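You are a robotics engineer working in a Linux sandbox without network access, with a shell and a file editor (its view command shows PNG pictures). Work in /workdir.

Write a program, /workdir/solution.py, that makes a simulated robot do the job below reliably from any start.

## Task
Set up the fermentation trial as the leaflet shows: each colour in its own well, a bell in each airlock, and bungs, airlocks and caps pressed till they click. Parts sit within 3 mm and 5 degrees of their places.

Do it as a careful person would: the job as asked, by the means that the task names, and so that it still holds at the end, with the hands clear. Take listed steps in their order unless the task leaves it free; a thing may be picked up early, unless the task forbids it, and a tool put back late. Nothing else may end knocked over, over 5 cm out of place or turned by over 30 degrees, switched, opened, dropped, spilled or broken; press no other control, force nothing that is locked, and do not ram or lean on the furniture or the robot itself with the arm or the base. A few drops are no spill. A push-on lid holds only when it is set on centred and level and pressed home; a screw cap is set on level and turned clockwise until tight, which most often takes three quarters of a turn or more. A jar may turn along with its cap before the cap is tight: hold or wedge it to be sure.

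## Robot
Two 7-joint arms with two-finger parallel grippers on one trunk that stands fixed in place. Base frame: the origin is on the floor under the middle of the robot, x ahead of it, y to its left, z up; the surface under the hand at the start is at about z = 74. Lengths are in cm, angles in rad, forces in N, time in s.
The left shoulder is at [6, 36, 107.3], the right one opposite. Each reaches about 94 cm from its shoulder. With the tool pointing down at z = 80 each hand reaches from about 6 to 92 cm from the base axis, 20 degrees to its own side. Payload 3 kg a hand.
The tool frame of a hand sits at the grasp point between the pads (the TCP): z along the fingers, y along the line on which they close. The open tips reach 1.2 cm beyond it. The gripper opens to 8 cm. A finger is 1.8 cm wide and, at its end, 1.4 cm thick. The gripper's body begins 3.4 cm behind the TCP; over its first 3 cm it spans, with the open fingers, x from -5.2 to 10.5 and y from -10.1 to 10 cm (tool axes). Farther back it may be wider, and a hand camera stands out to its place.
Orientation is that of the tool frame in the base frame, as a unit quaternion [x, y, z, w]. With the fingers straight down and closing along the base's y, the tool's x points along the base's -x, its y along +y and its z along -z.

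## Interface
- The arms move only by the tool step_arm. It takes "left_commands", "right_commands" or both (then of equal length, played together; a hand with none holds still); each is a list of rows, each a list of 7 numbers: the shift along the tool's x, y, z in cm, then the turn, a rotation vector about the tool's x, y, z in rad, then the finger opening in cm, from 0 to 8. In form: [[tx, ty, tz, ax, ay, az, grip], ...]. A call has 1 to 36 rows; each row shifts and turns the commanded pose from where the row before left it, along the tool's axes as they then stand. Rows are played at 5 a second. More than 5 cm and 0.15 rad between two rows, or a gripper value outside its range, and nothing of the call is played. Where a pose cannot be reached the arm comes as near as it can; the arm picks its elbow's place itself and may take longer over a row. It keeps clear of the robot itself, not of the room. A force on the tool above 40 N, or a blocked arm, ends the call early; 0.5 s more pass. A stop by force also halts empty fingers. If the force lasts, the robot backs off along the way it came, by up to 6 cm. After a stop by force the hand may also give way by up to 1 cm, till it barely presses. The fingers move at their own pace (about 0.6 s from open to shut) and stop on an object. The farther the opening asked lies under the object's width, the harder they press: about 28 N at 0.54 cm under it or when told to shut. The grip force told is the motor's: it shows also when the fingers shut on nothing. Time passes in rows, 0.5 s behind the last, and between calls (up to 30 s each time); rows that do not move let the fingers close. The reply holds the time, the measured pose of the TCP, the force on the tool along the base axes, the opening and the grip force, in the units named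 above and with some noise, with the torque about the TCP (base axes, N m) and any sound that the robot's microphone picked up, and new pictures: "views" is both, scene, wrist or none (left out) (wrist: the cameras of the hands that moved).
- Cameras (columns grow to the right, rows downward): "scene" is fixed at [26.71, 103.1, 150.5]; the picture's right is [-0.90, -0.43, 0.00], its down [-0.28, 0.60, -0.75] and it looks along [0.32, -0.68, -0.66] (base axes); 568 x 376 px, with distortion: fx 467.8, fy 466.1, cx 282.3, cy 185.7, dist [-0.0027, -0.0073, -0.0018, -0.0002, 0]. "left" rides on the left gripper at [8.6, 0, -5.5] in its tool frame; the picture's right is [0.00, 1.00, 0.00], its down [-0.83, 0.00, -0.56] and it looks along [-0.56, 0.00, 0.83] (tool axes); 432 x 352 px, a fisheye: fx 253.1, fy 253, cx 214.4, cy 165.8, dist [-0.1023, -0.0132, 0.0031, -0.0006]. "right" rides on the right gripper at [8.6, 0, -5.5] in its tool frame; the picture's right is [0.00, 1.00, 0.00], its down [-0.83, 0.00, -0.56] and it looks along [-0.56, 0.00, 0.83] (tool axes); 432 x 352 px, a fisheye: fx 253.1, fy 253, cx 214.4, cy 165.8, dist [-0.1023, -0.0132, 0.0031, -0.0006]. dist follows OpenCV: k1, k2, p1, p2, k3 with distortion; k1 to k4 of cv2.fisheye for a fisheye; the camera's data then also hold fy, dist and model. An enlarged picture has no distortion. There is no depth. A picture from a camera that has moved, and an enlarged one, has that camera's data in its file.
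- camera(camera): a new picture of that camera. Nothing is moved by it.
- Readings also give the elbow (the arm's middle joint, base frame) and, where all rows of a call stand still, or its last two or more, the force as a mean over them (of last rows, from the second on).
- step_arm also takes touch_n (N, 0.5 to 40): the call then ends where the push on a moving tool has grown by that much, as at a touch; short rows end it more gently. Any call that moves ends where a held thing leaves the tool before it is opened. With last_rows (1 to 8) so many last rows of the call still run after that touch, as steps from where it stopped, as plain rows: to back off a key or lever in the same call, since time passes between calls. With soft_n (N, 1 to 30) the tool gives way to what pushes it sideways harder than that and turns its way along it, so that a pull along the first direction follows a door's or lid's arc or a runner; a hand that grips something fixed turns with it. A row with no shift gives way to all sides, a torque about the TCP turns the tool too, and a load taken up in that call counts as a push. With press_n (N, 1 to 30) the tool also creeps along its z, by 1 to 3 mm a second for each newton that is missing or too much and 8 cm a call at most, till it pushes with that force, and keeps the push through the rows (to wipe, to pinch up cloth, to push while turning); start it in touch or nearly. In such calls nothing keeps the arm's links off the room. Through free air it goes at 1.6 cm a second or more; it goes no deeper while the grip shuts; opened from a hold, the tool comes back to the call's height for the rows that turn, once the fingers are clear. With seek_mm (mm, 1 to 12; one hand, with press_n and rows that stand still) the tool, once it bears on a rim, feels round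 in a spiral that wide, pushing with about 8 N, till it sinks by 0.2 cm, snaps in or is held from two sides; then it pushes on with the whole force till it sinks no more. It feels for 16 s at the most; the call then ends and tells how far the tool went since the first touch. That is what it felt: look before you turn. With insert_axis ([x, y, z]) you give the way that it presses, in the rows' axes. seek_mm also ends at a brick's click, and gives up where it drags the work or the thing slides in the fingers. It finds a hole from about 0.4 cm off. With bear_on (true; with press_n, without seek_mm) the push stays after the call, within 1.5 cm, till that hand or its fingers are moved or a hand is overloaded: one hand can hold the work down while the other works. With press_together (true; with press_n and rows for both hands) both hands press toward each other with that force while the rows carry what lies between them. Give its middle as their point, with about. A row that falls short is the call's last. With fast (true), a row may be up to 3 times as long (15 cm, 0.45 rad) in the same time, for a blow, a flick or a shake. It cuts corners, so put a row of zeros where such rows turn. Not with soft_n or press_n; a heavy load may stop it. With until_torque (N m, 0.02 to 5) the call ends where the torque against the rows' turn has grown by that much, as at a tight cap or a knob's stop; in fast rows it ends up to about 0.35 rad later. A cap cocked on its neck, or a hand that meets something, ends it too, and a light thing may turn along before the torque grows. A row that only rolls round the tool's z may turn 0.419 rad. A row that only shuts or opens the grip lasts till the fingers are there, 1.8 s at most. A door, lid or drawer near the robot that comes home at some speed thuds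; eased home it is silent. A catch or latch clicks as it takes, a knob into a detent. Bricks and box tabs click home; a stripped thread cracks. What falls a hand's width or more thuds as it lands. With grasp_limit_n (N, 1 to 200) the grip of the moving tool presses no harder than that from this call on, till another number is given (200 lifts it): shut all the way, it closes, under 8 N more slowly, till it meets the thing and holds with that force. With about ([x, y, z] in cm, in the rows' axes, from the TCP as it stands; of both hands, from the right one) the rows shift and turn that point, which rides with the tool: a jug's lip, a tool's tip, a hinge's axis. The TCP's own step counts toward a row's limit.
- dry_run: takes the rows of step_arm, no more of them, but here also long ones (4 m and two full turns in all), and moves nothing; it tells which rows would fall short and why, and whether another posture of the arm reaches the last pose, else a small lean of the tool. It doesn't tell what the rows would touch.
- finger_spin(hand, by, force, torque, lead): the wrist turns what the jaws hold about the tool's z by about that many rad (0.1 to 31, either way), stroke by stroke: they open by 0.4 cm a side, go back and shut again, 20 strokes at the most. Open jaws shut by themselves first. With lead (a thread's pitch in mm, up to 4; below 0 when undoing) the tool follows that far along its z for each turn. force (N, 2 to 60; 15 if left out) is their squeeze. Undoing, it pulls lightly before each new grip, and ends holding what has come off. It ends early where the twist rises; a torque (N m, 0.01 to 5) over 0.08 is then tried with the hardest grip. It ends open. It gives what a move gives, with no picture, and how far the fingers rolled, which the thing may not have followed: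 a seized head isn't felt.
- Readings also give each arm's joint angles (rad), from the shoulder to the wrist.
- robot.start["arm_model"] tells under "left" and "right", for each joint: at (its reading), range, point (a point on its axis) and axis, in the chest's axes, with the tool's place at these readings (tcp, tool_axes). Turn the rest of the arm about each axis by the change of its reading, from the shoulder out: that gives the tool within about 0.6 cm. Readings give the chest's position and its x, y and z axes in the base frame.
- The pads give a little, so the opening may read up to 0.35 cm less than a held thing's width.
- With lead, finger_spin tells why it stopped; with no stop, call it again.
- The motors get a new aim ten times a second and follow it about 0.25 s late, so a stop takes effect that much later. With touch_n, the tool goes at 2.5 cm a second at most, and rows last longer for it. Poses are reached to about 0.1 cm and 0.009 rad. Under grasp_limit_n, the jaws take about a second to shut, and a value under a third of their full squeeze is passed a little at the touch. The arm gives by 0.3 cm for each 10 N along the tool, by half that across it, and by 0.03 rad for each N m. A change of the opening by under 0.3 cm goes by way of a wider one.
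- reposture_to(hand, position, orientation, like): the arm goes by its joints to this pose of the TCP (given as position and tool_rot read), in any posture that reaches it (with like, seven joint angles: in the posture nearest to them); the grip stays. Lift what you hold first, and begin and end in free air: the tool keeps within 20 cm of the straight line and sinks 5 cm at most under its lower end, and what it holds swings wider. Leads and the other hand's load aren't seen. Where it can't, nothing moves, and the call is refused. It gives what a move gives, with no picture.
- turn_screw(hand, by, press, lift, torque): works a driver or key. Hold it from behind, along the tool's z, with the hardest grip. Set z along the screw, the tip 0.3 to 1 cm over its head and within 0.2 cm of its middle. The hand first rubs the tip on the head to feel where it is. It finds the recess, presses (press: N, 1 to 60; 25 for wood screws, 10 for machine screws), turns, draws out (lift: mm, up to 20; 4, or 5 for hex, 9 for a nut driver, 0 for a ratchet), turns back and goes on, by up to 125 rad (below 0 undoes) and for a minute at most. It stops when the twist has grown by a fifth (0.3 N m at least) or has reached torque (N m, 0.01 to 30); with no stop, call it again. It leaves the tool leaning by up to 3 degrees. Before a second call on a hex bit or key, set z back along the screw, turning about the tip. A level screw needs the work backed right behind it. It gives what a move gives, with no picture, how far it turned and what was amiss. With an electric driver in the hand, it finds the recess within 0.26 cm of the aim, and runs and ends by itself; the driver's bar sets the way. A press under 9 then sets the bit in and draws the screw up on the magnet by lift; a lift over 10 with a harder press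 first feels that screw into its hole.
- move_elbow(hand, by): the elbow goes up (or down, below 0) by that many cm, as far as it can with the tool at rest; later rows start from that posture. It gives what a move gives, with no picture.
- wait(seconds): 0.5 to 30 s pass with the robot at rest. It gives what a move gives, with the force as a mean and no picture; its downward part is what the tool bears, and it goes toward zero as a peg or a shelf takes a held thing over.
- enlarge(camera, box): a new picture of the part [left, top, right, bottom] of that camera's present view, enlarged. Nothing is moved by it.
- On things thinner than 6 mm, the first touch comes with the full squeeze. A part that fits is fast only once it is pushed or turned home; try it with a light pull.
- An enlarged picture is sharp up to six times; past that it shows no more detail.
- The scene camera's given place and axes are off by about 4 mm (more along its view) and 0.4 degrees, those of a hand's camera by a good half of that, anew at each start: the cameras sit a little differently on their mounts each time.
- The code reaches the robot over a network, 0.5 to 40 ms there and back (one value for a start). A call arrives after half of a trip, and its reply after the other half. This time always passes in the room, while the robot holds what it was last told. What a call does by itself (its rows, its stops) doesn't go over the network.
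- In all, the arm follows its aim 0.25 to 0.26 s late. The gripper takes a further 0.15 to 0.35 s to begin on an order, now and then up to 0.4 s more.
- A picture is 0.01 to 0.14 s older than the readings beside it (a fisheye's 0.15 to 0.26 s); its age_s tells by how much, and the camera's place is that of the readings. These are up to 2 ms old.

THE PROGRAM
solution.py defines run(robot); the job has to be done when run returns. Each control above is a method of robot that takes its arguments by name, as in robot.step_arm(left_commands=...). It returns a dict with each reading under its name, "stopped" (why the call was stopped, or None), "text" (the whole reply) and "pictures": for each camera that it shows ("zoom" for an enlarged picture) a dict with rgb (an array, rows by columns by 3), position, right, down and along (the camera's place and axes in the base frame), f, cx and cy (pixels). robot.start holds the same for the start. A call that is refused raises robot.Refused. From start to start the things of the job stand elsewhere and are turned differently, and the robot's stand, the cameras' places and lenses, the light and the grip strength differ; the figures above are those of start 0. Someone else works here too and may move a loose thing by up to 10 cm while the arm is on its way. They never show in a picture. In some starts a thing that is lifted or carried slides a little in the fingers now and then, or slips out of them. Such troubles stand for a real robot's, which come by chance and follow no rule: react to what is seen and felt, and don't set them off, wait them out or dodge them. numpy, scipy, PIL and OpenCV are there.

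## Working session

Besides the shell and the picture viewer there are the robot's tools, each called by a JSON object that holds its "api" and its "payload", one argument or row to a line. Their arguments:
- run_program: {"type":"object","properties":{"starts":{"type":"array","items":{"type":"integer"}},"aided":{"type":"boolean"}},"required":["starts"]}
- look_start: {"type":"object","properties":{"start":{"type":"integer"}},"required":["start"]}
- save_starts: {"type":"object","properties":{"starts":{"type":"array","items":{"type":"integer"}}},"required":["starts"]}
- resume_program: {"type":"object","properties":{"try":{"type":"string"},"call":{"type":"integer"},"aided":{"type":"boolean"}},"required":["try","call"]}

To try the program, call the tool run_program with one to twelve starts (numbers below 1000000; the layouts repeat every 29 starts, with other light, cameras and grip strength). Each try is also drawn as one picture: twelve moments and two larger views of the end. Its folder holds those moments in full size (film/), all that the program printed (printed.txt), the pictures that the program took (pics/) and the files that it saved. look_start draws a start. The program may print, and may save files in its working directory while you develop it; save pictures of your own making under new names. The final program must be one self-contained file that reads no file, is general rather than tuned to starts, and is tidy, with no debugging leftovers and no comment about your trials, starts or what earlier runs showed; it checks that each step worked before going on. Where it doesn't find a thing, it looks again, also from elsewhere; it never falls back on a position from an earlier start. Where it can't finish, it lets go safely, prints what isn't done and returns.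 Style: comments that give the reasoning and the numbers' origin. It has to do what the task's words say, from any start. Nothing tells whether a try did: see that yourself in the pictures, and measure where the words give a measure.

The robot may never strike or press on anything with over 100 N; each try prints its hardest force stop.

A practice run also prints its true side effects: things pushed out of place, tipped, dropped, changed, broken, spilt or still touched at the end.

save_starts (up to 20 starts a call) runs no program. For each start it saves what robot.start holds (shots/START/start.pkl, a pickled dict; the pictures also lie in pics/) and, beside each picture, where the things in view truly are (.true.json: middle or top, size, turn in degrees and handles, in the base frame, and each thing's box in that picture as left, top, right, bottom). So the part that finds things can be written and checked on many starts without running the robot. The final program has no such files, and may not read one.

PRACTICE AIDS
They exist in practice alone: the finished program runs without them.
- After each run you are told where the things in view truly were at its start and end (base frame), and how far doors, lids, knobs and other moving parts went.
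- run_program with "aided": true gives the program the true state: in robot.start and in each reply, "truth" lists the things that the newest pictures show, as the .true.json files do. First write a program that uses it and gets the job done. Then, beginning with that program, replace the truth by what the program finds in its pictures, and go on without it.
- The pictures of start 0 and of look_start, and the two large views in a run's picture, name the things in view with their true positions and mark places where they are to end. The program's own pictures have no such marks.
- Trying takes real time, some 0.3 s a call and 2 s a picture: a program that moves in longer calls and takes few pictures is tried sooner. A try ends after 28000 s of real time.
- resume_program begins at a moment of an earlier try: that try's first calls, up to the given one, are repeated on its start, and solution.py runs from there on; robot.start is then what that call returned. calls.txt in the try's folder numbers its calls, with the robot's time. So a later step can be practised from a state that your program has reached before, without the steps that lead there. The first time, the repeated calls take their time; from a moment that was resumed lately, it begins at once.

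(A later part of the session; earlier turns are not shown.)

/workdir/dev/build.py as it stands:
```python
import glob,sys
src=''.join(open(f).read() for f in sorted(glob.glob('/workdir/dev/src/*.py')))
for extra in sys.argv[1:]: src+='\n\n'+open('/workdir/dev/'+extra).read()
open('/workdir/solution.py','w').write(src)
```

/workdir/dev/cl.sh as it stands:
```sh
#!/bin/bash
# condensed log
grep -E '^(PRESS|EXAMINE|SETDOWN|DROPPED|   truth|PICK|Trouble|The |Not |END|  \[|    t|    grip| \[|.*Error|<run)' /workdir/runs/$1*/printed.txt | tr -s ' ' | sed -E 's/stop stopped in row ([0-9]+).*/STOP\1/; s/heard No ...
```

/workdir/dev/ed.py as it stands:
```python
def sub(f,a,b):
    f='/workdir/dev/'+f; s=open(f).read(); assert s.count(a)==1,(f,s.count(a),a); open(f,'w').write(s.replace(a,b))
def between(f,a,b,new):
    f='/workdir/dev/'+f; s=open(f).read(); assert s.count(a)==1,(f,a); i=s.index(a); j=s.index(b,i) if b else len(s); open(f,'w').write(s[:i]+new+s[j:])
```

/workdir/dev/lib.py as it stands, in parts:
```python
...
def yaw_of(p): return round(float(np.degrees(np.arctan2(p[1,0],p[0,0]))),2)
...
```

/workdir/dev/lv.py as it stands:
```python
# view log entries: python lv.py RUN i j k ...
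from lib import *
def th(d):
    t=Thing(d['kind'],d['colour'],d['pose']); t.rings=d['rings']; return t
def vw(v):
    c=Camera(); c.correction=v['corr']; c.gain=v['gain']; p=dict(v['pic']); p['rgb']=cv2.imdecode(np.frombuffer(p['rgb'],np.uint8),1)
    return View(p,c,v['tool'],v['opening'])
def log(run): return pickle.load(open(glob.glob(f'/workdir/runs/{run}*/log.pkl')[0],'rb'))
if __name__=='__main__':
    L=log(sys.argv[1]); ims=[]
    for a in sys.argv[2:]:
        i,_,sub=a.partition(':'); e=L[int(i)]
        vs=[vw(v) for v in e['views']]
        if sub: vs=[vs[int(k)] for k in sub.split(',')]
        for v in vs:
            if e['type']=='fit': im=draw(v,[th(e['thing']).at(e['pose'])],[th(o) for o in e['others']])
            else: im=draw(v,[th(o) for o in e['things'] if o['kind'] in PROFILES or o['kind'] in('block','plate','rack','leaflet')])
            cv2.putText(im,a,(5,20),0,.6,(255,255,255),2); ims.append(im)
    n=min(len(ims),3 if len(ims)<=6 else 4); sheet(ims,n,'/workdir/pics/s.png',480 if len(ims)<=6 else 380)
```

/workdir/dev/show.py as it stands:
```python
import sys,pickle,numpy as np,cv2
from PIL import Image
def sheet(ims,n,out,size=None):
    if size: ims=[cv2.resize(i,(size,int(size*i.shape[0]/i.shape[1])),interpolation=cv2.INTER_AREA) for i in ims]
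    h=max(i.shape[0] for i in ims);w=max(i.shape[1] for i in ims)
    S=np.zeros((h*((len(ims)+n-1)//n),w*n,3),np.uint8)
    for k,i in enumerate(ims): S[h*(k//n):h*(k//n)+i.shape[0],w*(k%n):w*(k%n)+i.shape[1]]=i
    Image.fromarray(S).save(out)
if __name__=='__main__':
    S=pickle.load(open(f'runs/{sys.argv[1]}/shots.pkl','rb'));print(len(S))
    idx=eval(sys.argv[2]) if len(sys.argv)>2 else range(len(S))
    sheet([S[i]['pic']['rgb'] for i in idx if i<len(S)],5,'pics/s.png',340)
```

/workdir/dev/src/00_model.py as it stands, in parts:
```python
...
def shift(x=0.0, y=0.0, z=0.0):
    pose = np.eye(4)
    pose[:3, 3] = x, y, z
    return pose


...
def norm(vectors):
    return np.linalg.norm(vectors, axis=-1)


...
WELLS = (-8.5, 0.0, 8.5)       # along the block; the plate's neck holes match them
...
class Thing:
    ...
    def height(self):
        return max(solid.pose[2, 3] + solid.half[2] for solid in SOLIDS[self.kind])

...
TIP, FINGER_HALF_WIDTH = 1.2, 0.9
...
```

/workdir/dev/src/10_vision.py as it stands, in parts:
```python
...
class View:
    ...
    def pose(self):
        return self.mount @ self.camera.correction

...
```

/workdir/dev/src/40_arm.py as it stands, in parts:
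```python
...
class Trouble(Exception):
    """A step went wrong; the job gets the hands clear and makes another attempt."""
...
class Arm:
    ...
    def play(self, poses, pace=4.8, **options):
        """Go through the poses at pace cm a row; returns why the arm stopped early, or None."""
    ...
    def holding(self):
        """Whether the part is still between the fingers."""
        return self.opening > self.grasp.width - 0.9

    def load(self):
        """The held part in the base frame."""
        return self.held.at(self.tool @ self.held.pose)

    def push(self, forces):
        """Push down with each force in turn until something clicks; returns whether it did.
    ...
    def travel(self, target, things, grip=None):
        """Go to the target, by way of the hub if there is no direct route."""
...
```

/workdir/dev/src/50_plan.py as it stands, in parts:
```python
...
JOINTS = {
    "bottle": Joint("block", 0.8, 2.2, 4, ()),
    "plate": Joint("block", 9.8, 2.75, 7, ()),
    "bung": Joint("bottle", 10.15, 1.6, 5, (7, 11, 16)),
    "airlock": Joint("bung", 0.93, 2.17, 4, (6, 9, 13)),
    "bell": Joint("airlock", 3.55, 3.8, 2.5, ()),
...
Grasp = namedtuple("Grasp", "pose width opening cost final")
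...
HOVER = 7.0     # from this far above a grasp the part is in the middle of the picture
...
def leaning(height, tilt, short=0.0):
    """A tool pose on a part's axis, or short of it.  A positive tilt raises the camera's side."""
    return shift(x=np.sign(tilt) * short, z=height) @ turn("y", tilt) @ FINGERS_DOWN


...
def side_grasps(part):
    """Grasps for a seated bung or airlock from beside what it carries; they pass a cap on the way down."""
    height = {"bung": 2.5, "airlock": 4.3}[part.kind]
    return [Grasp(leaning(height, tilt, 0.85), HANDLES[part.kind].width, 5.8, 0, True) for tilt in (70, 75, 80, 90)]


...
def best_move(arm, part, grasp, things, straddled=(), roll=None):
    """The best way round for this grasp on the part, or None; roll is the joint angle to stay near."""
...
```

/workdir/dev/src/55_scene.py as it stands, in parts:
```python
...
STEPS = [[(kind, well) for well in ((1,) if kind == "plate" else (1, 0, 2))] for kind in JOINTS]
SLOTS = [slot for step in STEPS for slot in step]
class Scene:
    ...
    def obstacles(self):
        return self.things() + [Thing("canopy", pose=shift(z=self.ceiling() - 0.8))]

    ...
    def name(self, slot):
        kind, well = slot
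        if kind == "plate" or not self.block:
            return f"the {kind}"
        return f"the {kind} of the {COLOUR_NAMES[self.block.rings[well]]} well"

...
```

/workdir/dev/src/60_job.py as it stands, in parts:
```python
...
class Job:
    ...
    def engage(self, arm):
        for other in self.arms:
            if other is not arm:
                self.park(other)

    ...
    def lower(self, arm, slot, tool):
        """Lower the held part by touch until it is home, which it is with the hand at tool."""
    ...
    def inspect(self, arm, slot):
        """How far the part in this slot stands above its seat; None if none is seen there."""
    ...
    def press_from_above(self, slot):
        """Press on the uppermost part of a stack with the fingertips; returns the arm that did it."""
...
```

```bash
cd /workdir/dev; for r in 125 150; do echo "=== $r"; ./cl.sh 040_start$r 150 | awk '/PRESS/{p=1} /^PICK/{p=0} p||/pop|snap/' | grep -vE "touch_n': (4.5|3)\} .* [^P]*$|^ \[" | sed -E "s/'touch_n': //; s/ left \[[^]]*\]//; s/ F \[[^]]*\]//" | grep -vE "\{(4.5|3)\} open [0-9.]+ +$"; done
```

```text
=== 125
 t564 right {5} open 3.23 heard snap STOP14
 t606 left {5} open 3.08 heard snap STOP14
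 t636 left {5} open 3.19 heard snap STOP13
PRESS t640 refit ('bung', 0) {'snap': 3}
 t665 right {7} open 3.2  STOP12
 t668 right {11} open 3.2  STOP8
 t670 right {16} open 3.2  STOP12
PRESS result False {'snap': 3}
PRESS t674 refit ('bung', 1) {'snap': 3}
 t699 left {7} open 3.15  STOP12
 t701 left {11} open 3.15  STOP8
 t704 left {16} open 3.15  STOP11
PRESS result False {'snap': 3}
PRESS t707 refit ('bung', 2) {'snap': 3}
 t722 left {7} open 3.04  STOP11
 t724 left {11} open 3.04  STOP7
 t726 left {16} open 3.04  STOP11
PRESS result False {'snap': 3}
 t768 right {9} open 3.21 heard snap STOP8
 t806 right {9} open 3.23 heard snap STOP7
 t888 left {4} open 3.18 heard snap, pop STOP17
PRESS t892 refit ('bung', 2) {'snap': 6, 'pop': 1}
 t912 right {} open 3.17 heard snap 
PRESS t915 refit ('airlock', 0) {'snap': 7, 'pop': 1}
 t936 right {6} open 3.25  STOP11
 t937 right {9} open 3.25  STOP7
 t940 right {13} open 3.25  STOP9
PRESS result False {'snap': 7, 'pop': 1}
PRESS t943 refit ('airlock', 1) {'snap': 7, 'pop': 1}
 t969 left {6} open 3.22  STOP10
 t971 left {9} open 3.21  STOP8
 t973 left {13} open 3.21  STOP9
PRESS result False {'snap': 7, 'pop': 1}
PRESS t1098 refit ('airlock', 2) {'snap': 7, 'pop': 1}
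 t1122 left {6} open 3.18  STOP10
 t1124 left {9} open 3.18  STOP7
 t1127 left {13} open 3.18  STOP9
PRESS result False {'snap': 7, 'pop': 1}
 t1165 right {11} open 3.93 heard snap STOP10
 t1198 right {11} open 3.99 heard snap STOP9
 t1232 right {11} open 3.95 heard snap STOP10
PRESS t1236 refit ('cap', 0) {'snap': 10, 'pop': 1}
 t1254 right {11} open 3.96  STOP13
 t1256 right {14} open 3.96  STOP10
 t1259 right {17} open 3.96  STOP12
 t1262 right {21} open 3.96  STOP14
PRESS result False {'snap': 10, 'pop': 1}
PRESS t1265 refit ('cap', 1) {'snap': 10, 'pop': 1}
 t1290 left {11} open 3.94  STOP14
 t1293 left {14} open 3.94  STOP11
 t1296 left {17} open 3.94  STOP12
 t1299 left {21} open 3.94 heard pop STOP15
PRESS result False {'snap': 10, 'pop': 2}
PRESS t1302 refit ('cap', 2) {'snap': 10, 'pop': 2}
 t1318 left {11} open 3.93  STOP13
 t1320 left {14} open 3.93  STOP9
 t1323 left {17} open 3.93  STOP12
 t1326 left {21} open 3.93 heard pop STOP14
PRESS result False {'snap': 10, 'pop': 3}
PRESS t1329 refit ('airlock', 0) {'snap': 10, 'pop': 3}
 t1348 left {6} open 3.11  STOP10
 t1350 left {9} open 3.11 heard pop STOP7
PRESS result False {'snap': 10, 'pop': 4}
PRESS t1353 refit ('airlock', 1) {'snap': 10, 'pop': 4}
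 t1367 left {6} open 3.17  STOP9
 t1369 left {9} open 3.17  STOP7
PRESS result False {'snap': 10, 'pop': 4}
PRESS t1372 refit ('airlock', 2) {'snap': 10, 'pop': 4}
 t1403 right {6} open 3.1  STOP10
 t1406 right {9} open 3.1  STOP8
PRESS result False {'snap': 10, 'pop': 4}
PRESS t1408 refit ('bung', 0) {'snap': 10, 'pop': 4}
 t1430 left {} open 3.14 heard snap 
PRESS result True {'snap': 11, 'pop': 4}
PRESS t1433 refit ('bung', 1) {'snap': 11, 'pop': 4}
PRESS result False {'snap': 11, 'pop': 4}
PRESS t1433 refit ('bung', 2) {'snap': 11, 'pop': 4}
 t1455 right {} open 3.2 heard snap 
PRESS result True {'snap': 12, 'pop': 4}
PRESS t1458 refit ('bung', 2) {'snap': 12, 'pop': 4}
 t1472 right {7} open 3.21  STOP12
 t1474 right {11} open 3.21  STOP8
PRESS t1477 refit ('airlock', 2) {'snap': 12, 'pop': 4}
 t1492 right {6} open 3.11  STOP9
 t1493 right {9} open 3.11  STOP6
PRESS t1496 refit ('cap', 2) {'snap': 12, 'pop': 4}
 t1523 left {11} open 3.92  STOP13
 t1525 left {14} open 3.92  STOP11
 t1528 left {17} open 3.92  STOP11
 t1532 left {21} open 3.92  STOP15
PRESS t1535 refit ('bung', 2) {'snap': 12, 'pop': 4}
 t1559 right {7} open 3.2  STOP10
 t1561 right {11} open 3.2  STOP7
PRESS t1564 refit ('airlock', 2) {'snap': 12, 'pop': 4}
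 t1578 right {6} open 3.1  STOP10
 t1580 right {9} open 3.1  STOP6
PRESS t1583 refit ('cap', 2) {'snap': 12, 'pop': 4}
 t1609 left {11} open 3.91  STOP14
 t1611 left {14} open 3.91  STOP10
 t1614 left {17} open 3.91  STOP11
 t1618 left {21} open 3.91 heard pop STOP15
PRESS t1621 refit ('bung', 1) {'snap': 12, 'pop': 5}
PRESS t1621 refit ('bung', 0) {'snap': 12, 'pop': 5}
 t1640 left {7} open 3.13  STOP10
 t1642 left {11} open 3.13  STOP8
 t1643 left {} open 5.73 heard pop 
PRESS t1645 refit ('airlock', 1) {'snap': 12, 'pop': 6}
 t1661 left {6} open 3.18  STOP10
 t1663 left {9} open 3.18  STOP7
PRESS t1666 refit ('airlock', 0) {'snap': 12, 'pop': 6}
 t1682 left {6} open 3.13  STOP11
 t1683 left {9} open 3.13  STOP7
PRESS t1687 refit ('cap', 1) {'snap': 12, 'pop': 6}
 t1706 left {11} open 3.98  STOP13
 t1709 left {14} open 3.98  STOP11
 t1712 left {17} open 3.98  STOP12
 t1715 left {21} open 3.98  STOP15
PRESS t1718 refit ('cap', 0) {'snap': 12, 'pop': 6}
 t1742 right {11} open 3.94  STOP14
 t1745 right {14} open 3.94  STOP10
 t1748 right {17} open 3.94  STOP11
 t1751 right {21} open 3.94  STOP16
PRESS t1754 refit ('bung', 2) {'snap': 12, 'pop': 6}
 t1773 right {7} open 3.2 heard snap STOP12
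PRESS t1776 refit ('bung', 2) {'snap': 13, 'pop': 6}
 t1790 right {7} open 3.17  STOP12
 t1792 right {11} open 3.17  STOP8
PRESS t1795 refit ('airlock', 2) {'snap': 13, 'pop': 6}
 t1809 right {6} open 3.13  STOP11
 t1810 right {9} open 3.13  STOP6
PRESS t1814 refit ('cap', 2) {'snap': 13, 'pop': 6}
 t1839 left {11} open 3.92  STOP13
 t1842 left {14} open 3.92  STOP10
 t1844 left {17} open 3.92  STOP11
 t1848 left {21} open 3.92  STOP14
PRESS t1851 refit ('bung', 2) {'snap': 13, 'pop': 6}
 t1872 right {} open 3.21 heard pop 
 t1874 right {7} open 3.21  STOP6
 t1877 right {11} open 3.21  STOP9
PRESS t1879 refit ('airlock', 2) {'snap': 13, 'pop': 7}
 t1894 right {6} open 3.16  STOP12
 t1896 right {9} open 3.16  STOP7
PRESS t1899 refit ('cap', 2) {'snap': 13, 'pop': 7}
 t1923 left {11} open 3.94  STOP13
 t1926 left {14} open 3.94  STOP10
 t1928 left {17} open 3.94  STOP11
 t1932 left {21} open 3.94  STOP14
PRESS t1935 refit ('bung', 1) {'snap': 13, 'pop': 7}
PRESS t1935 refit ('bung', 0) {'snap': 13, 'pop': 7}
 t1954 left {7} open 3.1  STOP11
 t1956 left {11} open 3.1  STOP8
PRESS t1959 refit ('airlock', 1) {'snap': 13, 'pop': 7}
 t1974 left {6} open 3.16  STOP9
 t1976 left {9} open 3.16  STOP7
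PRESS t1979 refit ('airlock', 0) {'snap': 13, 'pop': 7}
 t1994 left {6} open 3.1  STOP11
 t1995 left {9} open 3.1  STOP6
PRESS t1998 refit ('cap', 1) {'snap': 13, 'pop': 7}
 t2017 left {11} open 3.96  STOP9
 t2020 left {14} open 3.96  STOP10
 t2023 left {17} open 3.96  STOP13
 t2026 left {21} open 3.96  STOP14
PRESS t2029 refit ('cap', 0) {'snap': 13, 'pop': 7}
 t2053 right {11} open 3.96  STOP15
 t2056 right {14} open 3.96  STOP9
 t2059 right {17} open 3.96  STOP13
 t2062 right {21} open 3.96  STOP14
PRESS t2065 refit ('bung', 2) {'snap': 13, 'pop': 7}
 t2083 right {7} open 3.16  STOP7
 t2086 right {11} open 3.16 heard snap STOP13
Not every joint was heard to click.
END seated 16 cpu 213
=== 150
PRESS t553 press_from_above ('bung', 1) {}
 t563 left {2} open 1.21  STOP18
 t565 left {7} open 1.21 heard snap STOP7
 t596 left {5} open 3.22 heard snap STOP14
 t626 left {5} open 3.2 heard snap STOP13
PRESS t630 refit ('bung', 0) {'snap': 3}
 t647 left {7} open 3.14  STOP10
 t649 left {11} open 3.14  STOP7
 t652 left {16} open 3.11 heard pop STOP10
PRESS result False {'snap': 3, 'pop': 1}
PRESS t655 refit ('bung', 1) {'snap': 3, 'pop': 1}
 t671 left {7} open 3.15  STOP11
 t673 left {11} open 3.15  STOP8
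 t676 left {16} open 3.15  STOP10
PRESS result False {'snap': 3, 'pop': 1}
PRESS t679 refit ('bung', 2) {'snap': 3, 'pop': 1}
 t694 left {7} open 3.08  STOP11
 t696 left {11} open 3.08  STOP8
 t698 left {16} open 3.08  STOP10
PRESS result False {'snap': 3, 'pop': 1}
PRESS t702 refit ('bung', 2) {'snap': 3, 'pop': 1}
 t717 left {7} open 3.12  STOP11
 t719 left {11} open 3.12  STOP7
 t721 left {16} open 3.12  STOP9
PRESS t724 refit ('bung', 2) {'snap': 3, 'pop': 1}
 t739 left {7} open 3.1  STOP12
 t741 left {11} open 3.1  STOP7
 t743 left {16} open 3.1  STOP10
PRESS t746 refit ('bung', 1) {'snap': 3, 'pop': 1}
 t761 left {7} open 3.1  STOP12
 t763 left {11} open 3.1  STOP7
 t766 left {16} open 3.1  STOP10
PRESS t769 refit ('bung', 0) {'snap': 3, 'pop': 1}
 t784 left {7} open 3.15 heard snap STOP13
 t816 left {4} open 3.17 heard snap STOP17
 t857 right {4} open 3.22 heard snap STOP18
 t858 right {} open 4.66 heard pop 
PRESS t861 refit ('bung', 0) {'snap': 6, 'pop': 2}
 t892 left {7} open 3.06  STOP9
 t894 left {11} open 3.06  STOP6
PRESS t897 refit ('airlock', 0) {'snap': 6, 'pop': 2}
 t916 left {6} open 3.14  STOP10
 t918 left {9} open 3.14  STOP6
 t920 left {13} open 3.14  STOP9
PRESS t924 refit ('bung', 0) {'snap': 6, 'pop': 2}
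 t943 left {7} open 3.08  STOP9
 t945 left {11} open 3.08  STOP7
PRESS t948 refit ('airlock', 0) {'snap': 6, 'pop': 2}
 t967 left {6} open 3.19  STOP10
 t969 left {9} open 3.19  STOP6
 t972 left {13} open 3.19  STOP9
PRESS t975 refit ('bung', 1) {'snap': 6, 'pop': 2}
 t1001 right {7} open 3.2  STOP11
 t1004 right {11} open 3.2  STOP8
PRESS t1006 refit ('bung', 2) {'snap': 6, 'pop': 2}
 t1031 left {7} open 3.12  STOP11
 t1032 left {11} open 3.12  STOP7
 t1035 left {16} open 3.12  STOP9
PRESS t1038 refit ('airlock', 1) {'snap': 6, 'pop': 2}
 t1053 left {6} open 3.19  STOP10
 t1055 left {9} open 3.19  STOP7
 t1057 left {13} open 3.19  STOP8
 t1091 left {9} open 3.22 heard snap STOP8
PRESS t1095 refit ('airlock', 0) {'snap': 7, 'pop': 2}
 t1112 left {6} open 3.23  STOP11
 t1114 left {9} open 3.23  STOP7
 t1116 left {13} open 3.23  STOP9
PRESS result False {'snap': 7, 'pop': 2}
PRESS t1120 refit ('airlock', 1) {'snap': 7, 'pop': 2}
 t1134 left {6} open 3.23  STOP9
 t1136 left {9} open 3.23  STOP7
 t1139 left {13} open 3.23  STOP9
PRESS result False {'snap': 7, 'pop': 2}
PRESS t1258 refit ('airlock', 2) {'snap': 7, 'pop': 2}
 t1285 left {6} open 3.25  STOP9
 t1287 left {9} open 3.25  STOP6
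 t1289 left {13} open 3.25 heard pop STOP8
PRESS result False {'snap': 7, 'pop': 3}
PRESS t1292 refit ('bung', 2) {'snap': 7, 'pop': 3}
 t1316 right {} open 3.18 heard snap 
 t1358 left {11} open 3.94 heard snap STOP9
 t1392 left {11} open 3.95 heard snap STOP9
 t1425 left {11} open 3.93 heard snap STOP9
PRESS t1430 refit ('cap', 0) {'snap': 11, 'pop': 3}
 t1447 left {11} open 3.95  STOP13
 t1450 left {14} open 3.95  STOP9
 t1452 left {17} open 3.95  STOP11
 t1455 left {21} open 3.95  STOP13
PRESS result False {'snap': 11, 'pop': 3}
PRESS t1458 refit ('cap', 1) {'snap': 11, 'pop': 3}
 t1474 left {11} open 3.98  STOP12
 t1476 left {14} open 3.98  STOP9
 t1479 left {17} open 3.98  STOP11
 t1482 left {21} open 3.98  STOP13
PRESS result False {'snap': 11, 'pop': 3}
PRESS t1485 refit ('cap', 2) {'snap': 11, 'pop': 3}
 t1500 left {11} open 4.02  STOP12
 t1503 left {14} open 4.02  STOP9
 t1506 left {17} open 4.02  STOP12
 t1509 left {21} open 4.02  STOP13
PRESS result False {'snap': 11, 'pop': 3}
PRESS t1512 refit ('airlock', 0) {'snap': 11, 'pop': 3}
 t1536 left {6} open 3.12  STOP10
 t1538 left {9} open 3.12  STOP6
PRESS result False {'snap': 11, 'pop': 3}
PRESS t1541 refit ('airlock', 1) {'snap': 11, 'pop': 3}
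 t1566 right {6} open 3.2  STOP9
 t1568 right {9} open 3.2  STOP7
PRESS result False {'snap': 11, 'pop': 3}
PRESS t1572 refit ('airlock', 2) {'snap': 11, 'pop': 3}
 t1594 left {6} open 3.15  STOP9
 t1596 left {9} open 3.15  STOP5
PRESS result False {'snap': 11, 'pop': 3}
PRESS t1599 refit ('bung', 0) {'snap': 11, 'pop': 3}
 t1620 left {} open 3.1 heard snap 
PRESS result True {'snap': 12, 'pop': 3}
PRESS t1624 refit ('bung', 1) {'snap': 12, 'pop': 3}
 t1654 right {7} open 3.19  STOP11
 t1656 right {11} open 3.19  STOP9
PRESS result False {'snap': 12, 'pop': 3}
PRESS t1659 refit ('bung', 2) {'snap': 12, 'pop': 3}
 t1674 right {7} open 3.17  STOP12
 t1676 right {11} open 3.17  STOP8
PRESS result False {'snap': 12, 'pop': 3}
Not every joint was heard to click.
END seated 16 cpu 181
```

```bash
cd /workdir; awk '$2>854 && $2<898' runs/040_start150/calls.txt | tr '\n' ';'; grep -A12 "PRESS t861" runs/040_start150/printed.txt | cut -c1-170; cat dev/t14.py | head -40; sed -n 1,60p dev/lib.py
```

```text
449 856.8 s step_arm;450 857.9 s step_arm;451 859.5 s step_arm;452 861.0 s wait;453 861.0 s enlarge;454 867.9 s step_arm;455 875.7 s step_arm;456 877.0 s step_arm;457 878.6 s reposture_to;458 879.7 s step_arm;459 881.2 s wait;460 881.3 s camera;461 882.3 s step_arm;462 885.0 s step_arm;463 886.4 s step_arm;464 888.2 s step_arm;465 889.8 s step_arm;466 892.2 s step_arm;467 894.0 s step_arm;468 895.1 s step_arm;469 897.1 s step_arm;PRESS t861 refit ('bung', 0) {'snap': 6, 'pop': 2}
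    t885 left {'touch_n': 4.5} left [-0.   -0.05  0.04] F [-0.2, -0.2, 0.1] open 5.76 heard None stop None
    t886 left {'touch_n': 3} left [0.07 0.02 0.05] F [-0.4, 0.2, -1.1] open 5.76 heard None stop None
    t892 left {'touch_n': 7} left [ 0.   -0.01 -1.44] F [-0.1, -0.9, 0.3] open 3.06 heard None stop stopped in row 9 (left hand): the force on the tool changed by as much
    t894 left {'touch_n': 11} left [ 0.    0.02 -2.27] F [-0.7, -0.5, 0.6] open 3.06 heard None stop stopped in row 6 (left hand): the force on the tool changed by as muc
PRESS t897 refit ('airlock', 0) {'snap': 6, 'pop': 2}
    t909 left {'touch_n': 4.5} left [-0.06 -0.06  0.03] F [-0.5, 0.1, 0.4] open 4.98 heard None stop None
    t911 left {'touch_n': 3} left [-0.01  0.02 -0.08] F [0.9, 0.3, 0.3] open 4.98 heard None stop None
    t916 left {'touch_n': 6} left [ 0.02  0.01 -1.18] F [-0.3, 0.0, 0.7] open 3.14 heard None stop stopped in row 10 (left hand): the force on the tool changed by as much
    t918 left {'touch_n': 9} left [ 0.   0.  -2.1] F [1.0, 0.6, 0.5] open 3.14 heard None stop stopped in row 6 (left hand): the force on the tool changed by as much as w
    t920 left {'touch_n': 13} left [-0.08  0.03 -2.62] F [-0.2, -0.8, 2.0] open 3.14 heard None stop stopped in row 9 (left hand): the force on the tool changed by as muc
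PRESS t924 refit ('bung', 0) {'snap': 6, 'pop': 2}
    t936 left {'touch_n': 4.5} left [-0.08  0.01 -0.06] F [-1.2, 0.0, 0.4] open 5.76 heard None stop None
from lv import *
# brightness step at the mouth for all logged pick views of caps and bells
import collections
def step(part,view):
    angle=facing(part,view.eye)
    rings = np.array([(MOUTHS[part.kind] + out) * circle(48) for out in (-0.15, 0.12)]) + (angle > 0) * part.height() * UP
    i,o = np.log(view.colours(view.project(carry(part.pose, rings))).sum(-1) + 10)
    return round(float(angle),2),np.percentile(np.abs(o-i),[40,60,80]).round(3)
R=collections.defaultdict(list)
for run in sys.argv[1:]:
  for f in sorted(glob.glob(f'/workdir/runs/{run}*/log.pkl')):
    for i,e in enumerate(pickle.load(open(f,'rb'))):
        if e['type']=='fit' and e['who'] in('pick','_work','fit_fallen') and e['thing']['kind'] in MOUTHS and e['support']>.7:
            p=th(e['thing']).at(e['pose'])
            for v in e['views']: R[p.kind].append((*step(p,vw(v)),f.split('/')[-2],i))
for k,r in R.items():
    r.sort(key=lambda x:-x[1][1]); print(k,len(r),'median',np.median([x[1][1] for x in r]))
    for x in r[:12]: print('  ',x)
import glob,pickle,sys,time,numpy as np
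from PIL import Image
sys.path.insert(0,'/workdir/dev')
for f in sorted(glob.glob('/workdir/dev/src/*.py')): exec(compile(open(f).read(),f,'exec'))
from show import sheet
def tool_of(read,h): return motion(read[h+'_position'],Rotation.from_quat(read[h+'_tool_rot']).as_rotvec())
def load_views(run,cams=None,balance=True):
    S=pickle.load(open(f'/workdir/runs/{run}/shots.pkl','rb')); cams=cams or {'left':Camera(),'right':Camera()}
    V=[]
    for s in S:
        if s['cam']=='scene': V.append(None); continue
        v=View(s['pic'],cams[s['cam']],tool_of(s['read'],s['cam']),s['read'][s['cam']+'_opening']); v.shot=s; V.append(v)
    if balance:
        for c in cams.values():
            vs=[v for v in V if v and v.camera is c and v.fisheye]
            if vs: c.balance(vs)
    return V
LC=np.array([(150,128,95),(255,0,0),(0,200,0),(0,0,255),(255,255,0),(230,230,230),(0,0,0),(90,0,90)],np.uint8)
def draw(view,things,others=(),k=1):
    im=np.clip(view.picture['rgb']*view.camera.gain,0,255).astype(np.uint8).copy()
    if k>1: im=cv2.resize(im,None,fx=k,fy=k,interpolation=cv2.INTER_CUBIC)
    for th in things:
        r=visible_edges(th,view,[o for o in others if o is not th])
        for u in view.project(r[:,:3]): cv2.circle(im,tuple(np.rint(((u+.5)*k-.5)*16).astype(int)),16,(255,255,0) if th.kind!='bell' else (255,0,255),-1,cv2.LINE_AA,4)
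    return im
def yaw_of(p): return round(float(np.degrees(np.arctan2(p[1,0],p[0,0]))),2)
import json
def pic_views(run,first=0,n=12):
    """views rebuilt from a run's pics folder (hand empty and open)"""
    cams={'left':Camera(),'right':Camera()}; V=[]
    mount=np.eye(4); mount[:3,:3]=np.array([[0,1,0],[-.8277,0,-.5611],[-.5611,0,.8277]]).T; mount[:3,3]=CAMERA_PLACE
    for f in sorted(glob.glob(f'/workdir/runs/{run}/pics/*.json'))[3+first:3+first+n]:
        pic=json.load(open(f)); h=f[:-5].split('_')[-1]; pic['rgb']=np.array(Image.open(f[:-5]+'.png').convert('RGB'))
        P=np.eye(4); P[:3,:3]=np.array([pic['right'],pic['down'],pic['along']]).T; P[:3,3]=pic['position']
        V.append(View(pic,cams[h],P@np.linalg.inv(mount),8.0))
    for c in cams.values(): c.balance([v for v in V if v.camera is c])
    return V
```

```bash
cd /workdir/dev; python - <<'EOF'
import sys; sys.path.insert(0,'/workdir/dev')
from ed import *
f='src/60_job.py'
between(f,'    def lower(self, arm, slot, tool):','    def inspect(self, arm, slot):','''    def lower(self, arm, slot, tool):
        """Lower the held part by touch until it is home, which it is with the hand at tool.

        An airlock that clicks in the fingers is a long lever on the bung, which the hand's
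        slightest sway then pops.  So it is let go just short of home, to be pressed from above.
        """
        kind, joint, snaps = slot[0], JOINTS[slot[0]], self.sounds["snap"]
        entry = 1.6 if kind == "bell" else joint.entry
        arm.move(shift(z=max(arm.tool[2, 3] - tool[2, 3] - 1, entry + 2)) @ tool, shift(z=entry + 0.6) @ tool, pace=1.5)
        short = kind == "airlock" and self.pressing_move(slot, self.arms)
        end = shift(z=0.4 if short else 0 if kind == "bell" else -0.3 - 0.1 * joint.touch) @ tool
        arm.play([end], pace=0.2, touch_n=joint.touch)

        def caught():
            """A clicking part meets resistance on its way; the others slide right in."""
            gap = arm.tool[2, 3] - tool[2, 3]
            return self.sounds["snap"] == snaps and gap > (entry - 0.25 if joint.pushes else 0.3)

        if caught() and arm.holding():       # feel for the opening
            arm.play([arm.command] * 3, press_n=8, seek_mm=4, insert_axis=[*map(float, -arm.tool[2, :3])])
            if joint.base == "block":       # the search can end with the part still wedged a little high
                arm.push([joint.touch])
        if caught() or not arm.holding():
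            raise Trouble(f"{self.scene.name(slot)} did not go in")
        if short:
            if arm.tool[2, 3] > end[2, 3] + 0.2:
                arm.play([shift(z=end[2, 3] - arm.tool[2, 3]) @ arm.command], pace=0.1, touch_n=joint.pushes[0])
        elif self.sounds["snap"] == snaps:        # the harder pushes are left until the part is free to settle
            arm.push(joint.pushes[:2])

''')
between(f,'    def go_over(self, slot):','    def press_from_above(self, slot):','''    def pressing_move(self, slot, arms):
        """The best way for one of the arms to set its fingertips, close together, on a slot's part; or None."""
        goal, things = self.scene.goal(slot), self.scene.things()
        # At an opening of 1.2 cm the tips span an airlock's rim.
        between_necks = shift(x=WELLS[2] / 2 * (goal.kind == "plate"))
        grasp = Grasp(between_necks @ leaning(goal.height() + TIP, 0), 1.2, 1.2, 0, True)
        moves = [best_move(arm, goal, grasp, things, things) for arm in arms]
        return min(filter(None, moves), key=lambda move: move.cost, default=None)

    def go_over(self, slot):
        """Bring an empty hand to above a slot's part; returns the move down onto it."""
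        move = self.pressing_move(slot, [arm for arm in self.arms if not arm.held])
        if not move:
            raise Trouble(f"no hand can get over {self.scene.name(slot)}")
        self.engage(move.arm)
        move.arm.travel(shift(z=HOVER) @ move.tool, self.scene.obstacles() + [self.scene.goal(slot)], grip=6.0)
        return move

''')
EOF
cat > x_exp.py <<'EOF'
del STEPS[4:]
SLOTS_ALL=SLOTS
_run2=run
def run(robot):
    if robot.start['time_s']<1: return _run2(robot)
    np.set_printoptions(suppress=True,precision=2)
    st={'r':robot.start}; H='left'
    def show(tag):
        r=st['r']; print(tag,r['time_s'],r[H+'_position'],r[H+'_contact_force'],r[H+'_wrist_torque'],r[H+'_opening'],r.get('heard'),str(r['stopped'])[:20])
        t=robot.camera(camera='scene').get('truth',[])
        print('   ',[(x['name'][-6:],x['centre'],x['tilt']) for x in t if norm(np.array(x['centre'][:2])-r[H+'_position'][:2])<3])
    def mv(d,n,grip=0,**o):
        Rm=Rotation.from_quat(st['r'][H+'_tool_rot']).as_matrix()
        row=[*map(float,np.array(d)@Rm/n),0,0,0,grip]
        st['r']=robot.step_arm(left_commands=[row]*n,views='none',**o)
    def wait(tag): st['r']=robot.wait(seconds=1); show(tag)
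    wait('start')
    for lift in (.5,.5,1.0,1.0):
        mv([0,0,lift],int(lift*10)); wait(f'up {lift}')
        mv([0,0,-2.5],25,touch_n=7); show('down')
EOF
python build.py x_log.py x_exp.py; cat t4.py | head -50
```

```text
# offline planning on the surveyed layouts
from lib import *
np.set_printoptions(suppress=True)
class FakeRobot:
    def __init__(s,st): s.start=pickle.load(open(f'/workdir/shots/{st}/start.pkl','rb'))
def getjob(st):
    job=Job(FakeRobot(st)); V=load_views(f'011_start{st}'); sc=job.scene
    for a in job.arms: a.roll=0
    sc.table=Table(V); sc.locate(V); return job
def desc(m): return m and f'{m.arm.name} cost {m.cost:.1f} tilt {np.degrees(np.arctan2(m.grasp.pose[2,0],-m.grasp.pose[2,2])):.0f} off {m.grasp.pose[:2,3].round(2)} dir {m.tool[:3,2].round(2)}'
def report(job):
    sc=job.scene
    for part in sorted(sc.loose,key=lambda p:list(JOINTS).index(p.kind)):
        t=time.time(); slot=sc.slot_of(part); m=sc.transfer(part,slot,sc.at_turn_of(slot,part)); tag=''
        if not m:
            picks=possible_picks(job.arms,part,sc.things(part)); r=picks and sc.relay(part,picks,slot); m=r and r[0]; tag=f'RELAY {r and r[1].pose[:2,3]} later-picks {len(possible_picks(job.arms,part,sc.at_turn_of(slot,part)))}'
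        if tag or m.cost>3: print('  ',part,part.middle().round(),tag,desc(m),f'{time.time()-t:.1f}s')
if __name__=='__main__':
  for st in map(int,sys.argv[1:]):
    job=getjob(st); t=time.time(); print('START',st); report(job); print('   total',round(time.time()-t))
```

{"api": "resume_program", "payload": {
  "try": "040_start150",
  "call": 464,
  "aided": true
}}

```text
start 150: the program ran to its end; ended at 916 s after 22 calls; force stops 0; side effects: ft blue bottle is still touched; ft blue bung is still touched; ft blue lock is still touched; picture: runs/041_start150/film.png
truly, at the start (base frame, cm): bottle block middle [67.8, 21.2, 79.9], turned -93.0 degrees; neck plate middle [78.2, 19.2, 76.0], turned -87.0 degrees; red label bottle middle [64.1, 64.2, 79.9], turned 96.0 degrees; airlock bell middle [86.0, -6.8, 75.4], turned -148.0 degrees; green label bottle middle [76.9, 60.2, 79.9], turned -18.0 degrees; airlock bell middle [64.0, -18.3, 75.4], turned 172.0 degrees; blue label bottle middle [60.4, 48.5, 79.9], turned 73.0 degrees; airlock bell middle [80.5, -29.4, 75.4], turned -178.0 degrees; red bung middle [64.4, 56.6, 75.5], turned 14.0 degrees; red airlock middle [61.7, -10.2, 77.7], turned 148.0 degrees; red dust cap middle [55.1, -16.4, 74.7], turned -100.0 degrees; green bung middle [70.0, 47.2, 75.5], turned 1.0 degrees; green airlock middle [45.7, -20.9, 77.7], turned 129.0 degrees; green dust cap middle [58.8, -3.3, 74.7], turned 7.0 degrees; blue bung middle [50.1, 28.3, 75.5], turned 34.0 degrees; blue airlock middle [60.9, -28.4, 77.7], turned 152.0 degrees
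truly, at the end (base frame, cm): bottle block middle [67.9, 21.2, 79.9], turned -93.0 degrees; neck plate middle [67.9, 21.3, 84.2], turned -93.0 degrees; red label bottle middle [68.3, 29.7, 80.7], turned 58.0 degrees; airlock bell middle [86.0, -6.8, 75.4], turned -148.0 degrees; green label bottle middle [67.8, 21.3, 80.7], turned 53.0 degrees; airlock bell middle [64.0, -18.3, 75.4], turned 172.0 degrees; blue label bottle middle [67.5, 12.7, 80.7], turned 41.0 degrees; airlock bell middle [80.5, -29.4, 75.4], turned -178.0 degrees; red bung middle [68.3, 29.7, 86.6], turned 14.0 degrees; red airlock middle [61.7, -10.2, 77.7], turned 148.0 degrees; red dust cap middle [55.1, -16.4, 74.7], turned -100.0 degrees; green bung middle [67.8, 21.3, 86.6], turned -25.0 degrees; green airlock middle [67.8, 21.3, 89.6], turned 180.0 degrees; green dust cap middle [58.8, -3.3, 74.7], turned 7.0 degrees; blue bung middle [67.5, 12.7, 86.7], turned 31.0 degrees; blue airlock middle [67.5, 12.7, 89.7], turned -25.0 degrees
start 889.8 [66.7, 12.26, 87.48] [-0.1, -0.5, -0.4] [-0.02, 0.0, 0.05] 3.03 None None
    [('bottle', [67.5, 12.8, 80.7], 0), ('e bung', [67.5, 12.8, 86.7], 0), ('irlock', [67.5, 12.8, 89.7], 0)]
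up 0.5 892.9 [66.68, 12.25, 87.9] [0.2, -0.4, -2.1] [-0.02, 0.01, 0.0] 3.03 None None
    [('bottle', [67.5, 12.8, 81.1], 0), ('e bung', [67.5, 12.8, 87.1], 0), ('irlock', [67.5, 12.8, 90.1], 0)]
down 895.4 [66.7, 12.25, 87.49] [0.0, -0.2, 0.0] [0.03, 0.02, -0.01] 3.03 None stopped in row 10 (l
    [('bottle', [67.5, 12.8, 80.7], 0), ('e bung', [67.5, 12.8, 86.7], 0), ('irlock', [67.5, 12.8, 89.7], 0)]
up 0.5 898.5 [66.68, 12.26, 87.88] [0.1, -0.9, -1.4] [-0.01, 0.05, 0.01] 3.03 None None
    [('bottle', [67.5, 12.8, 81.1], 0), ('e bung', [67.5, 12.8, 87.1], 0), ('irlock', [67.5, 12.8, 90.1], 0)]
down 901.0 [66.67, 12.25, 87.49] [-0.8, -0.2, 0.4] [0.0, 0.0, 0.01] 3.03 None stopped in row 9 (le
    [('bottle', [67.5, 12.8, 80.7], 0), ('e bung', [67.5, 12.8, 86.7], 0), ('irlock', [67.5, 12.8, 89.7], 0)]
up 1.0 905.1 [66.68, 12.24, 88.37] [-0.2, -0.8, -2.5] [-0.04, 0.0, -0.04] 3.03 None None
    [('bottle', [67.5, 12.8, 81.6], 0), ('e bung', [67.5, 12.8, 87.6], 0), ('irlock', [67.5, 12.8, 90.6], 0)]
down 908.7 [66.69, 12.18, 87.46] [-0.4, 0.4, -0.7] [-0.01, 0.02, -0.01] 3.03 None stopped in row 15 (l
    [('bottle', [67.5, 12.7, 80.7], 0), ('e bung', [67.5, 12.7, 86.7], 0), ('irlock', [67.5, 12.7, 89.7], 0)]
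up 1.0 912.8 [66.67, 12.25, 88.42] [0.2, -0.6, -1.3] [-0.05, 0.06, -0.02] 3.03 None None
    [('bottle', [67.5, 12.8, 81.6], 0), ('e bung', [67.5, 12.8, 87.6], 0), ('irlock', [67.5, 12.8, 90.7], 0)]
down 916.2 [66.68, 12.21, 87.47] [0.5, 0.1, -0.1] [-0.02, 0.0, -0.01] 3.03 None stopped in row 14 (l
    [('bottle', [67.5, 12.7, 80.7], 0), ('e bung', [67.5, 12.7, 86.7], 0), ('irlock', [67.5, 12.7, 89.7], 0)]
```

```bash
cd /workdir/dev; cat lv.py | head -20; cat > t16.py <<'EOF'
# feasibility of side grasps and presses with the assembly complete
from lv import *
class FakeRobot:
    def __init__(s): s.start=pickle.load(open(sorted(glob.glob('/workdir/shots/*/start.pkl'))[0],'rb'))
seen={}
for f in sorted(glob.glob('/workdir/runs/0[23]*/log.pkl')): seen[int(f.split('start')[1].split('/')[0])%29]=f
def tilt(m): return m and f'{m.arm.name[0]}{np.degrees(np.arctan2(m.grasp.pose[2,0],-m.grasp.pose[2,2])):.0f}:{m.cost:.1f}'
for lay,f in sorted(seen.items()):
    e=[e for e in pickle.load(open(f,'rb')) if e['type']=='locate'][0]
    job=Job(FakeRobot()); sc=job.scene; sc.complete=True
    for a in job.arms: a.roll=0
    for t in map(th,e['things']):
        if t.kind=='block': sc.block=t
        elif t.kind in('rack','leaflet','stand'): sc.fixtures[t.kind]=t
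    out=[]
    for slot in SLOTS:
        sc.seated[slot]=sc.goal(slot)
        if slot==('airlock',2): out.append('press '+' '.join(str(tilt(job.pressing_move(('airlock',w),job.arms))) for w in range(3)))
    out.append('cap '+' '.join(str(tilt(job.pressing_move(('cap',w),job.arms))) for w in range(3)))
    for kind in ('bung','airlock'):
        r=[]
        for w in range(3):
            part=sc.seated[kind,w]; stack=[o for (k,ww),o in sc.seated.items() if ww==w and k!='plate']
            ms=[m for a in job.arms for g in side_grasps(part) if (m:=best_move(a,part,g,sc.things(),stack))]
            r.append(f'{tilt(min(ms,key=lambda m:m.cost+m.grasp.cost,default=None))}({len(ms)})')
        out.append(kind+' '+' '.join(r))
    print(lay,sc.block.pose[:2,3].round(),round(yaw_of(sc.block.pose))%180,' | '.join(out))
EOF
python t16.py
```

```text
# view log entries: python lv.py RUN i j k ...
from lib import *
def th(d):
    t=Thing(d['kind'],d['colour'],d['pose']); t.rings=d['rings']; return t
def vw(v):
    c=Camera(); c.correction=v['corr']; c.gain=v['gain']; p=dict(v['pic']); p['rgb']=cv2.imdecode(np.frombuffer(p['rgb'],np.uint8),1)
    return View(p,c,v['tool'],v['opening'])
def log(run): return pickle.load(open(glob.glob(f'/workdir/runs/{run}*/log.pkl')[0],'rb'))
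if __name__=='__main__':
    L=log(sys.argv[1]); ims=[]
    for a in sys.argv[2:]:
        i,_,sub=a.partition(':'); e=L[int(i)]
        vs=[vw(v) for v in e['views']]
        if sub: vs=[vs[int(k)] for k in sub.split(',')]
        for v in vs:
            if e['type']=='fit': im=draw(v,[th(e['thing']).at(e['pose'])],[th(o) for o in e['others']])
            else: im=draw(v,[th(o) for o in e['things'] if o['kind'] in PROFILES or o['kind'] in('block','plate','rack','leaflet')])
            cv2.putText(im,a,(5,20),0,.6,(255,255,255),2); ims.append(im)
    n=min(len(ims),3 if len(ims)<=6 else 4); sheet(ims,n,'/workdir/pics/s.png',480 if len(ims)<=6 else 380)
0 [65. 20.] 90 press l-0:0.0 l-0:0.0 l-0:0.0 | cap l-0:0.0 l-0:0.0 l-0:0.0 | bung l70:2.0(4) r80:2.4(4) r80:3.0(5) | airlock l75:0.8(8) r90:2.6(4) l75:0.8(7)
1 [52.  7.] 17 press l-0:0.0 l-0:0.0 l-0:0.0 | cap l-0:0.0 l-0:0.0 l-0:0.0 | bung l80:1.1(8) r80:1.0(8) r80:1.4(8) | airlock l90:0.5(8) l75:1.2(8) l80:0.7(8)
2 [60.  6.] 82 press l-0:0.0 r-0:0.0 l-0:0.0 | cap l-0:0.0 r-0:0.0 l-0:0.0 | bung r70:1.7(4) r75:2.8(4) r70:1.8(5) | airlock r80:0.7(8) r75:3.0(4) r80:0.8(7)
3 [49. 13.] 0 press r-0:0.0 r-0:0.0 l-0:0.0 | cap r-0:0.0 r-0:0.0 l-0:0.0 | bung l80:1.1(6) l80:0.7(6) l80:1.2(8) | airlock l90:0.4(8) l90:0.6(6) l90:0.5(8)
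4 [53. -4.] 173 press l-0:0.0 l-0:0.0 r-0:0.0 | cap l-0:0.0 l-0:0.0 r-0:0.0 | bung l75:1.6(8) r75:1.0(8) r80:1.1(8) | airlock r80:0.7(8) r80:1.2(8) r90:0.5(8)
5 [68. 21.] 87 press l-0:0.0 l-0:0.0 l-0:0.0 | cap l-0:0.0 l-0:0.0 l-0:0.0 | bung l70:2.6(5) r70:1.9(4) r75:6.5(2) | airlock l75:0.9(7) r80:1.5(4) l75:1.0(4)
6 [67.  6.] 85 press l-0:0.0 l-0:0.0 l-0:0.0 | cap l-0:0.0 l-0:0.0 l-0:0.0 | bung l70:1.8(4) r75:3.5(3) r70:2.0(4) | airlock r75:0.9(7) r70:3.5(4) l75:0.9(7)
7 [55. 11.] 165 press l-0:0.0 l-0:0.0 l-0:0.0 | cap l-0:0.0 l-0:0.0 l-0:0.0 | bung l80:1.2(7) l80:0.7(4) l80:1.1(5) | airlock l90:0.5(8) l90:0.6(4) l90:0.5(7)
8 [57. -0.] 44 press r-0:0.0 l-0:0.0 l-0:0.0 | cap r-0:0.0 l-0:0.0 l-0:0.0 | bung r80:1.1(4) r80:0.7(4) r80:1.3(5) | airlock r90:0.5(7) r90:0.6(4) r90:0.8(8)
9 [71.  3.] 101 press r-0:0.0 l-0:0.0 l-0:0.0 | cap r-0:0.0 l-0:0.0 l-0:0.0 | bung l70:1.8(4) l80:4.0(2) r70:2.1(3) | airlock l80:0.8(7) l75:5.3(2) l75:0.9(7)
10 [66. 14.] 88 press l-0:0.0 l-0:0.0 l-0:0.0 | cap l-0:0.0 l-0:0.0 l-0:0.0 | bung l70:1.9(5) r75:2.5(3) r75:2.1(4) | airlock l75:0.8(7) r70:2.6(4) l75:0.8(7)
11 [67. 18.] 90 press l-0:0.0 l-0:0.0 l-0:0.0 | cap l-0:0.0 l-0:0.0 l-0:0.0 | bung l70:2.2(4) r75:1.8(4) r75:2.9(4) | airlock l75:0.8(8) r70:2.3(4) l75:0.8(7)Traceback (most recent call last):
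  File "/workdir/dev/t16.py", line 9, in <module>
    e=[e for e in pickle.load(open(f,'rb')) if e['type']=='locate'][0]
      ~~~~~~~~~~~~~~~~~~~~~~~~~~~~~~~~~~~~~~~~~~~~~~~~~~~~~~~~~~~~~^^^
IndexError: list index out of range
```

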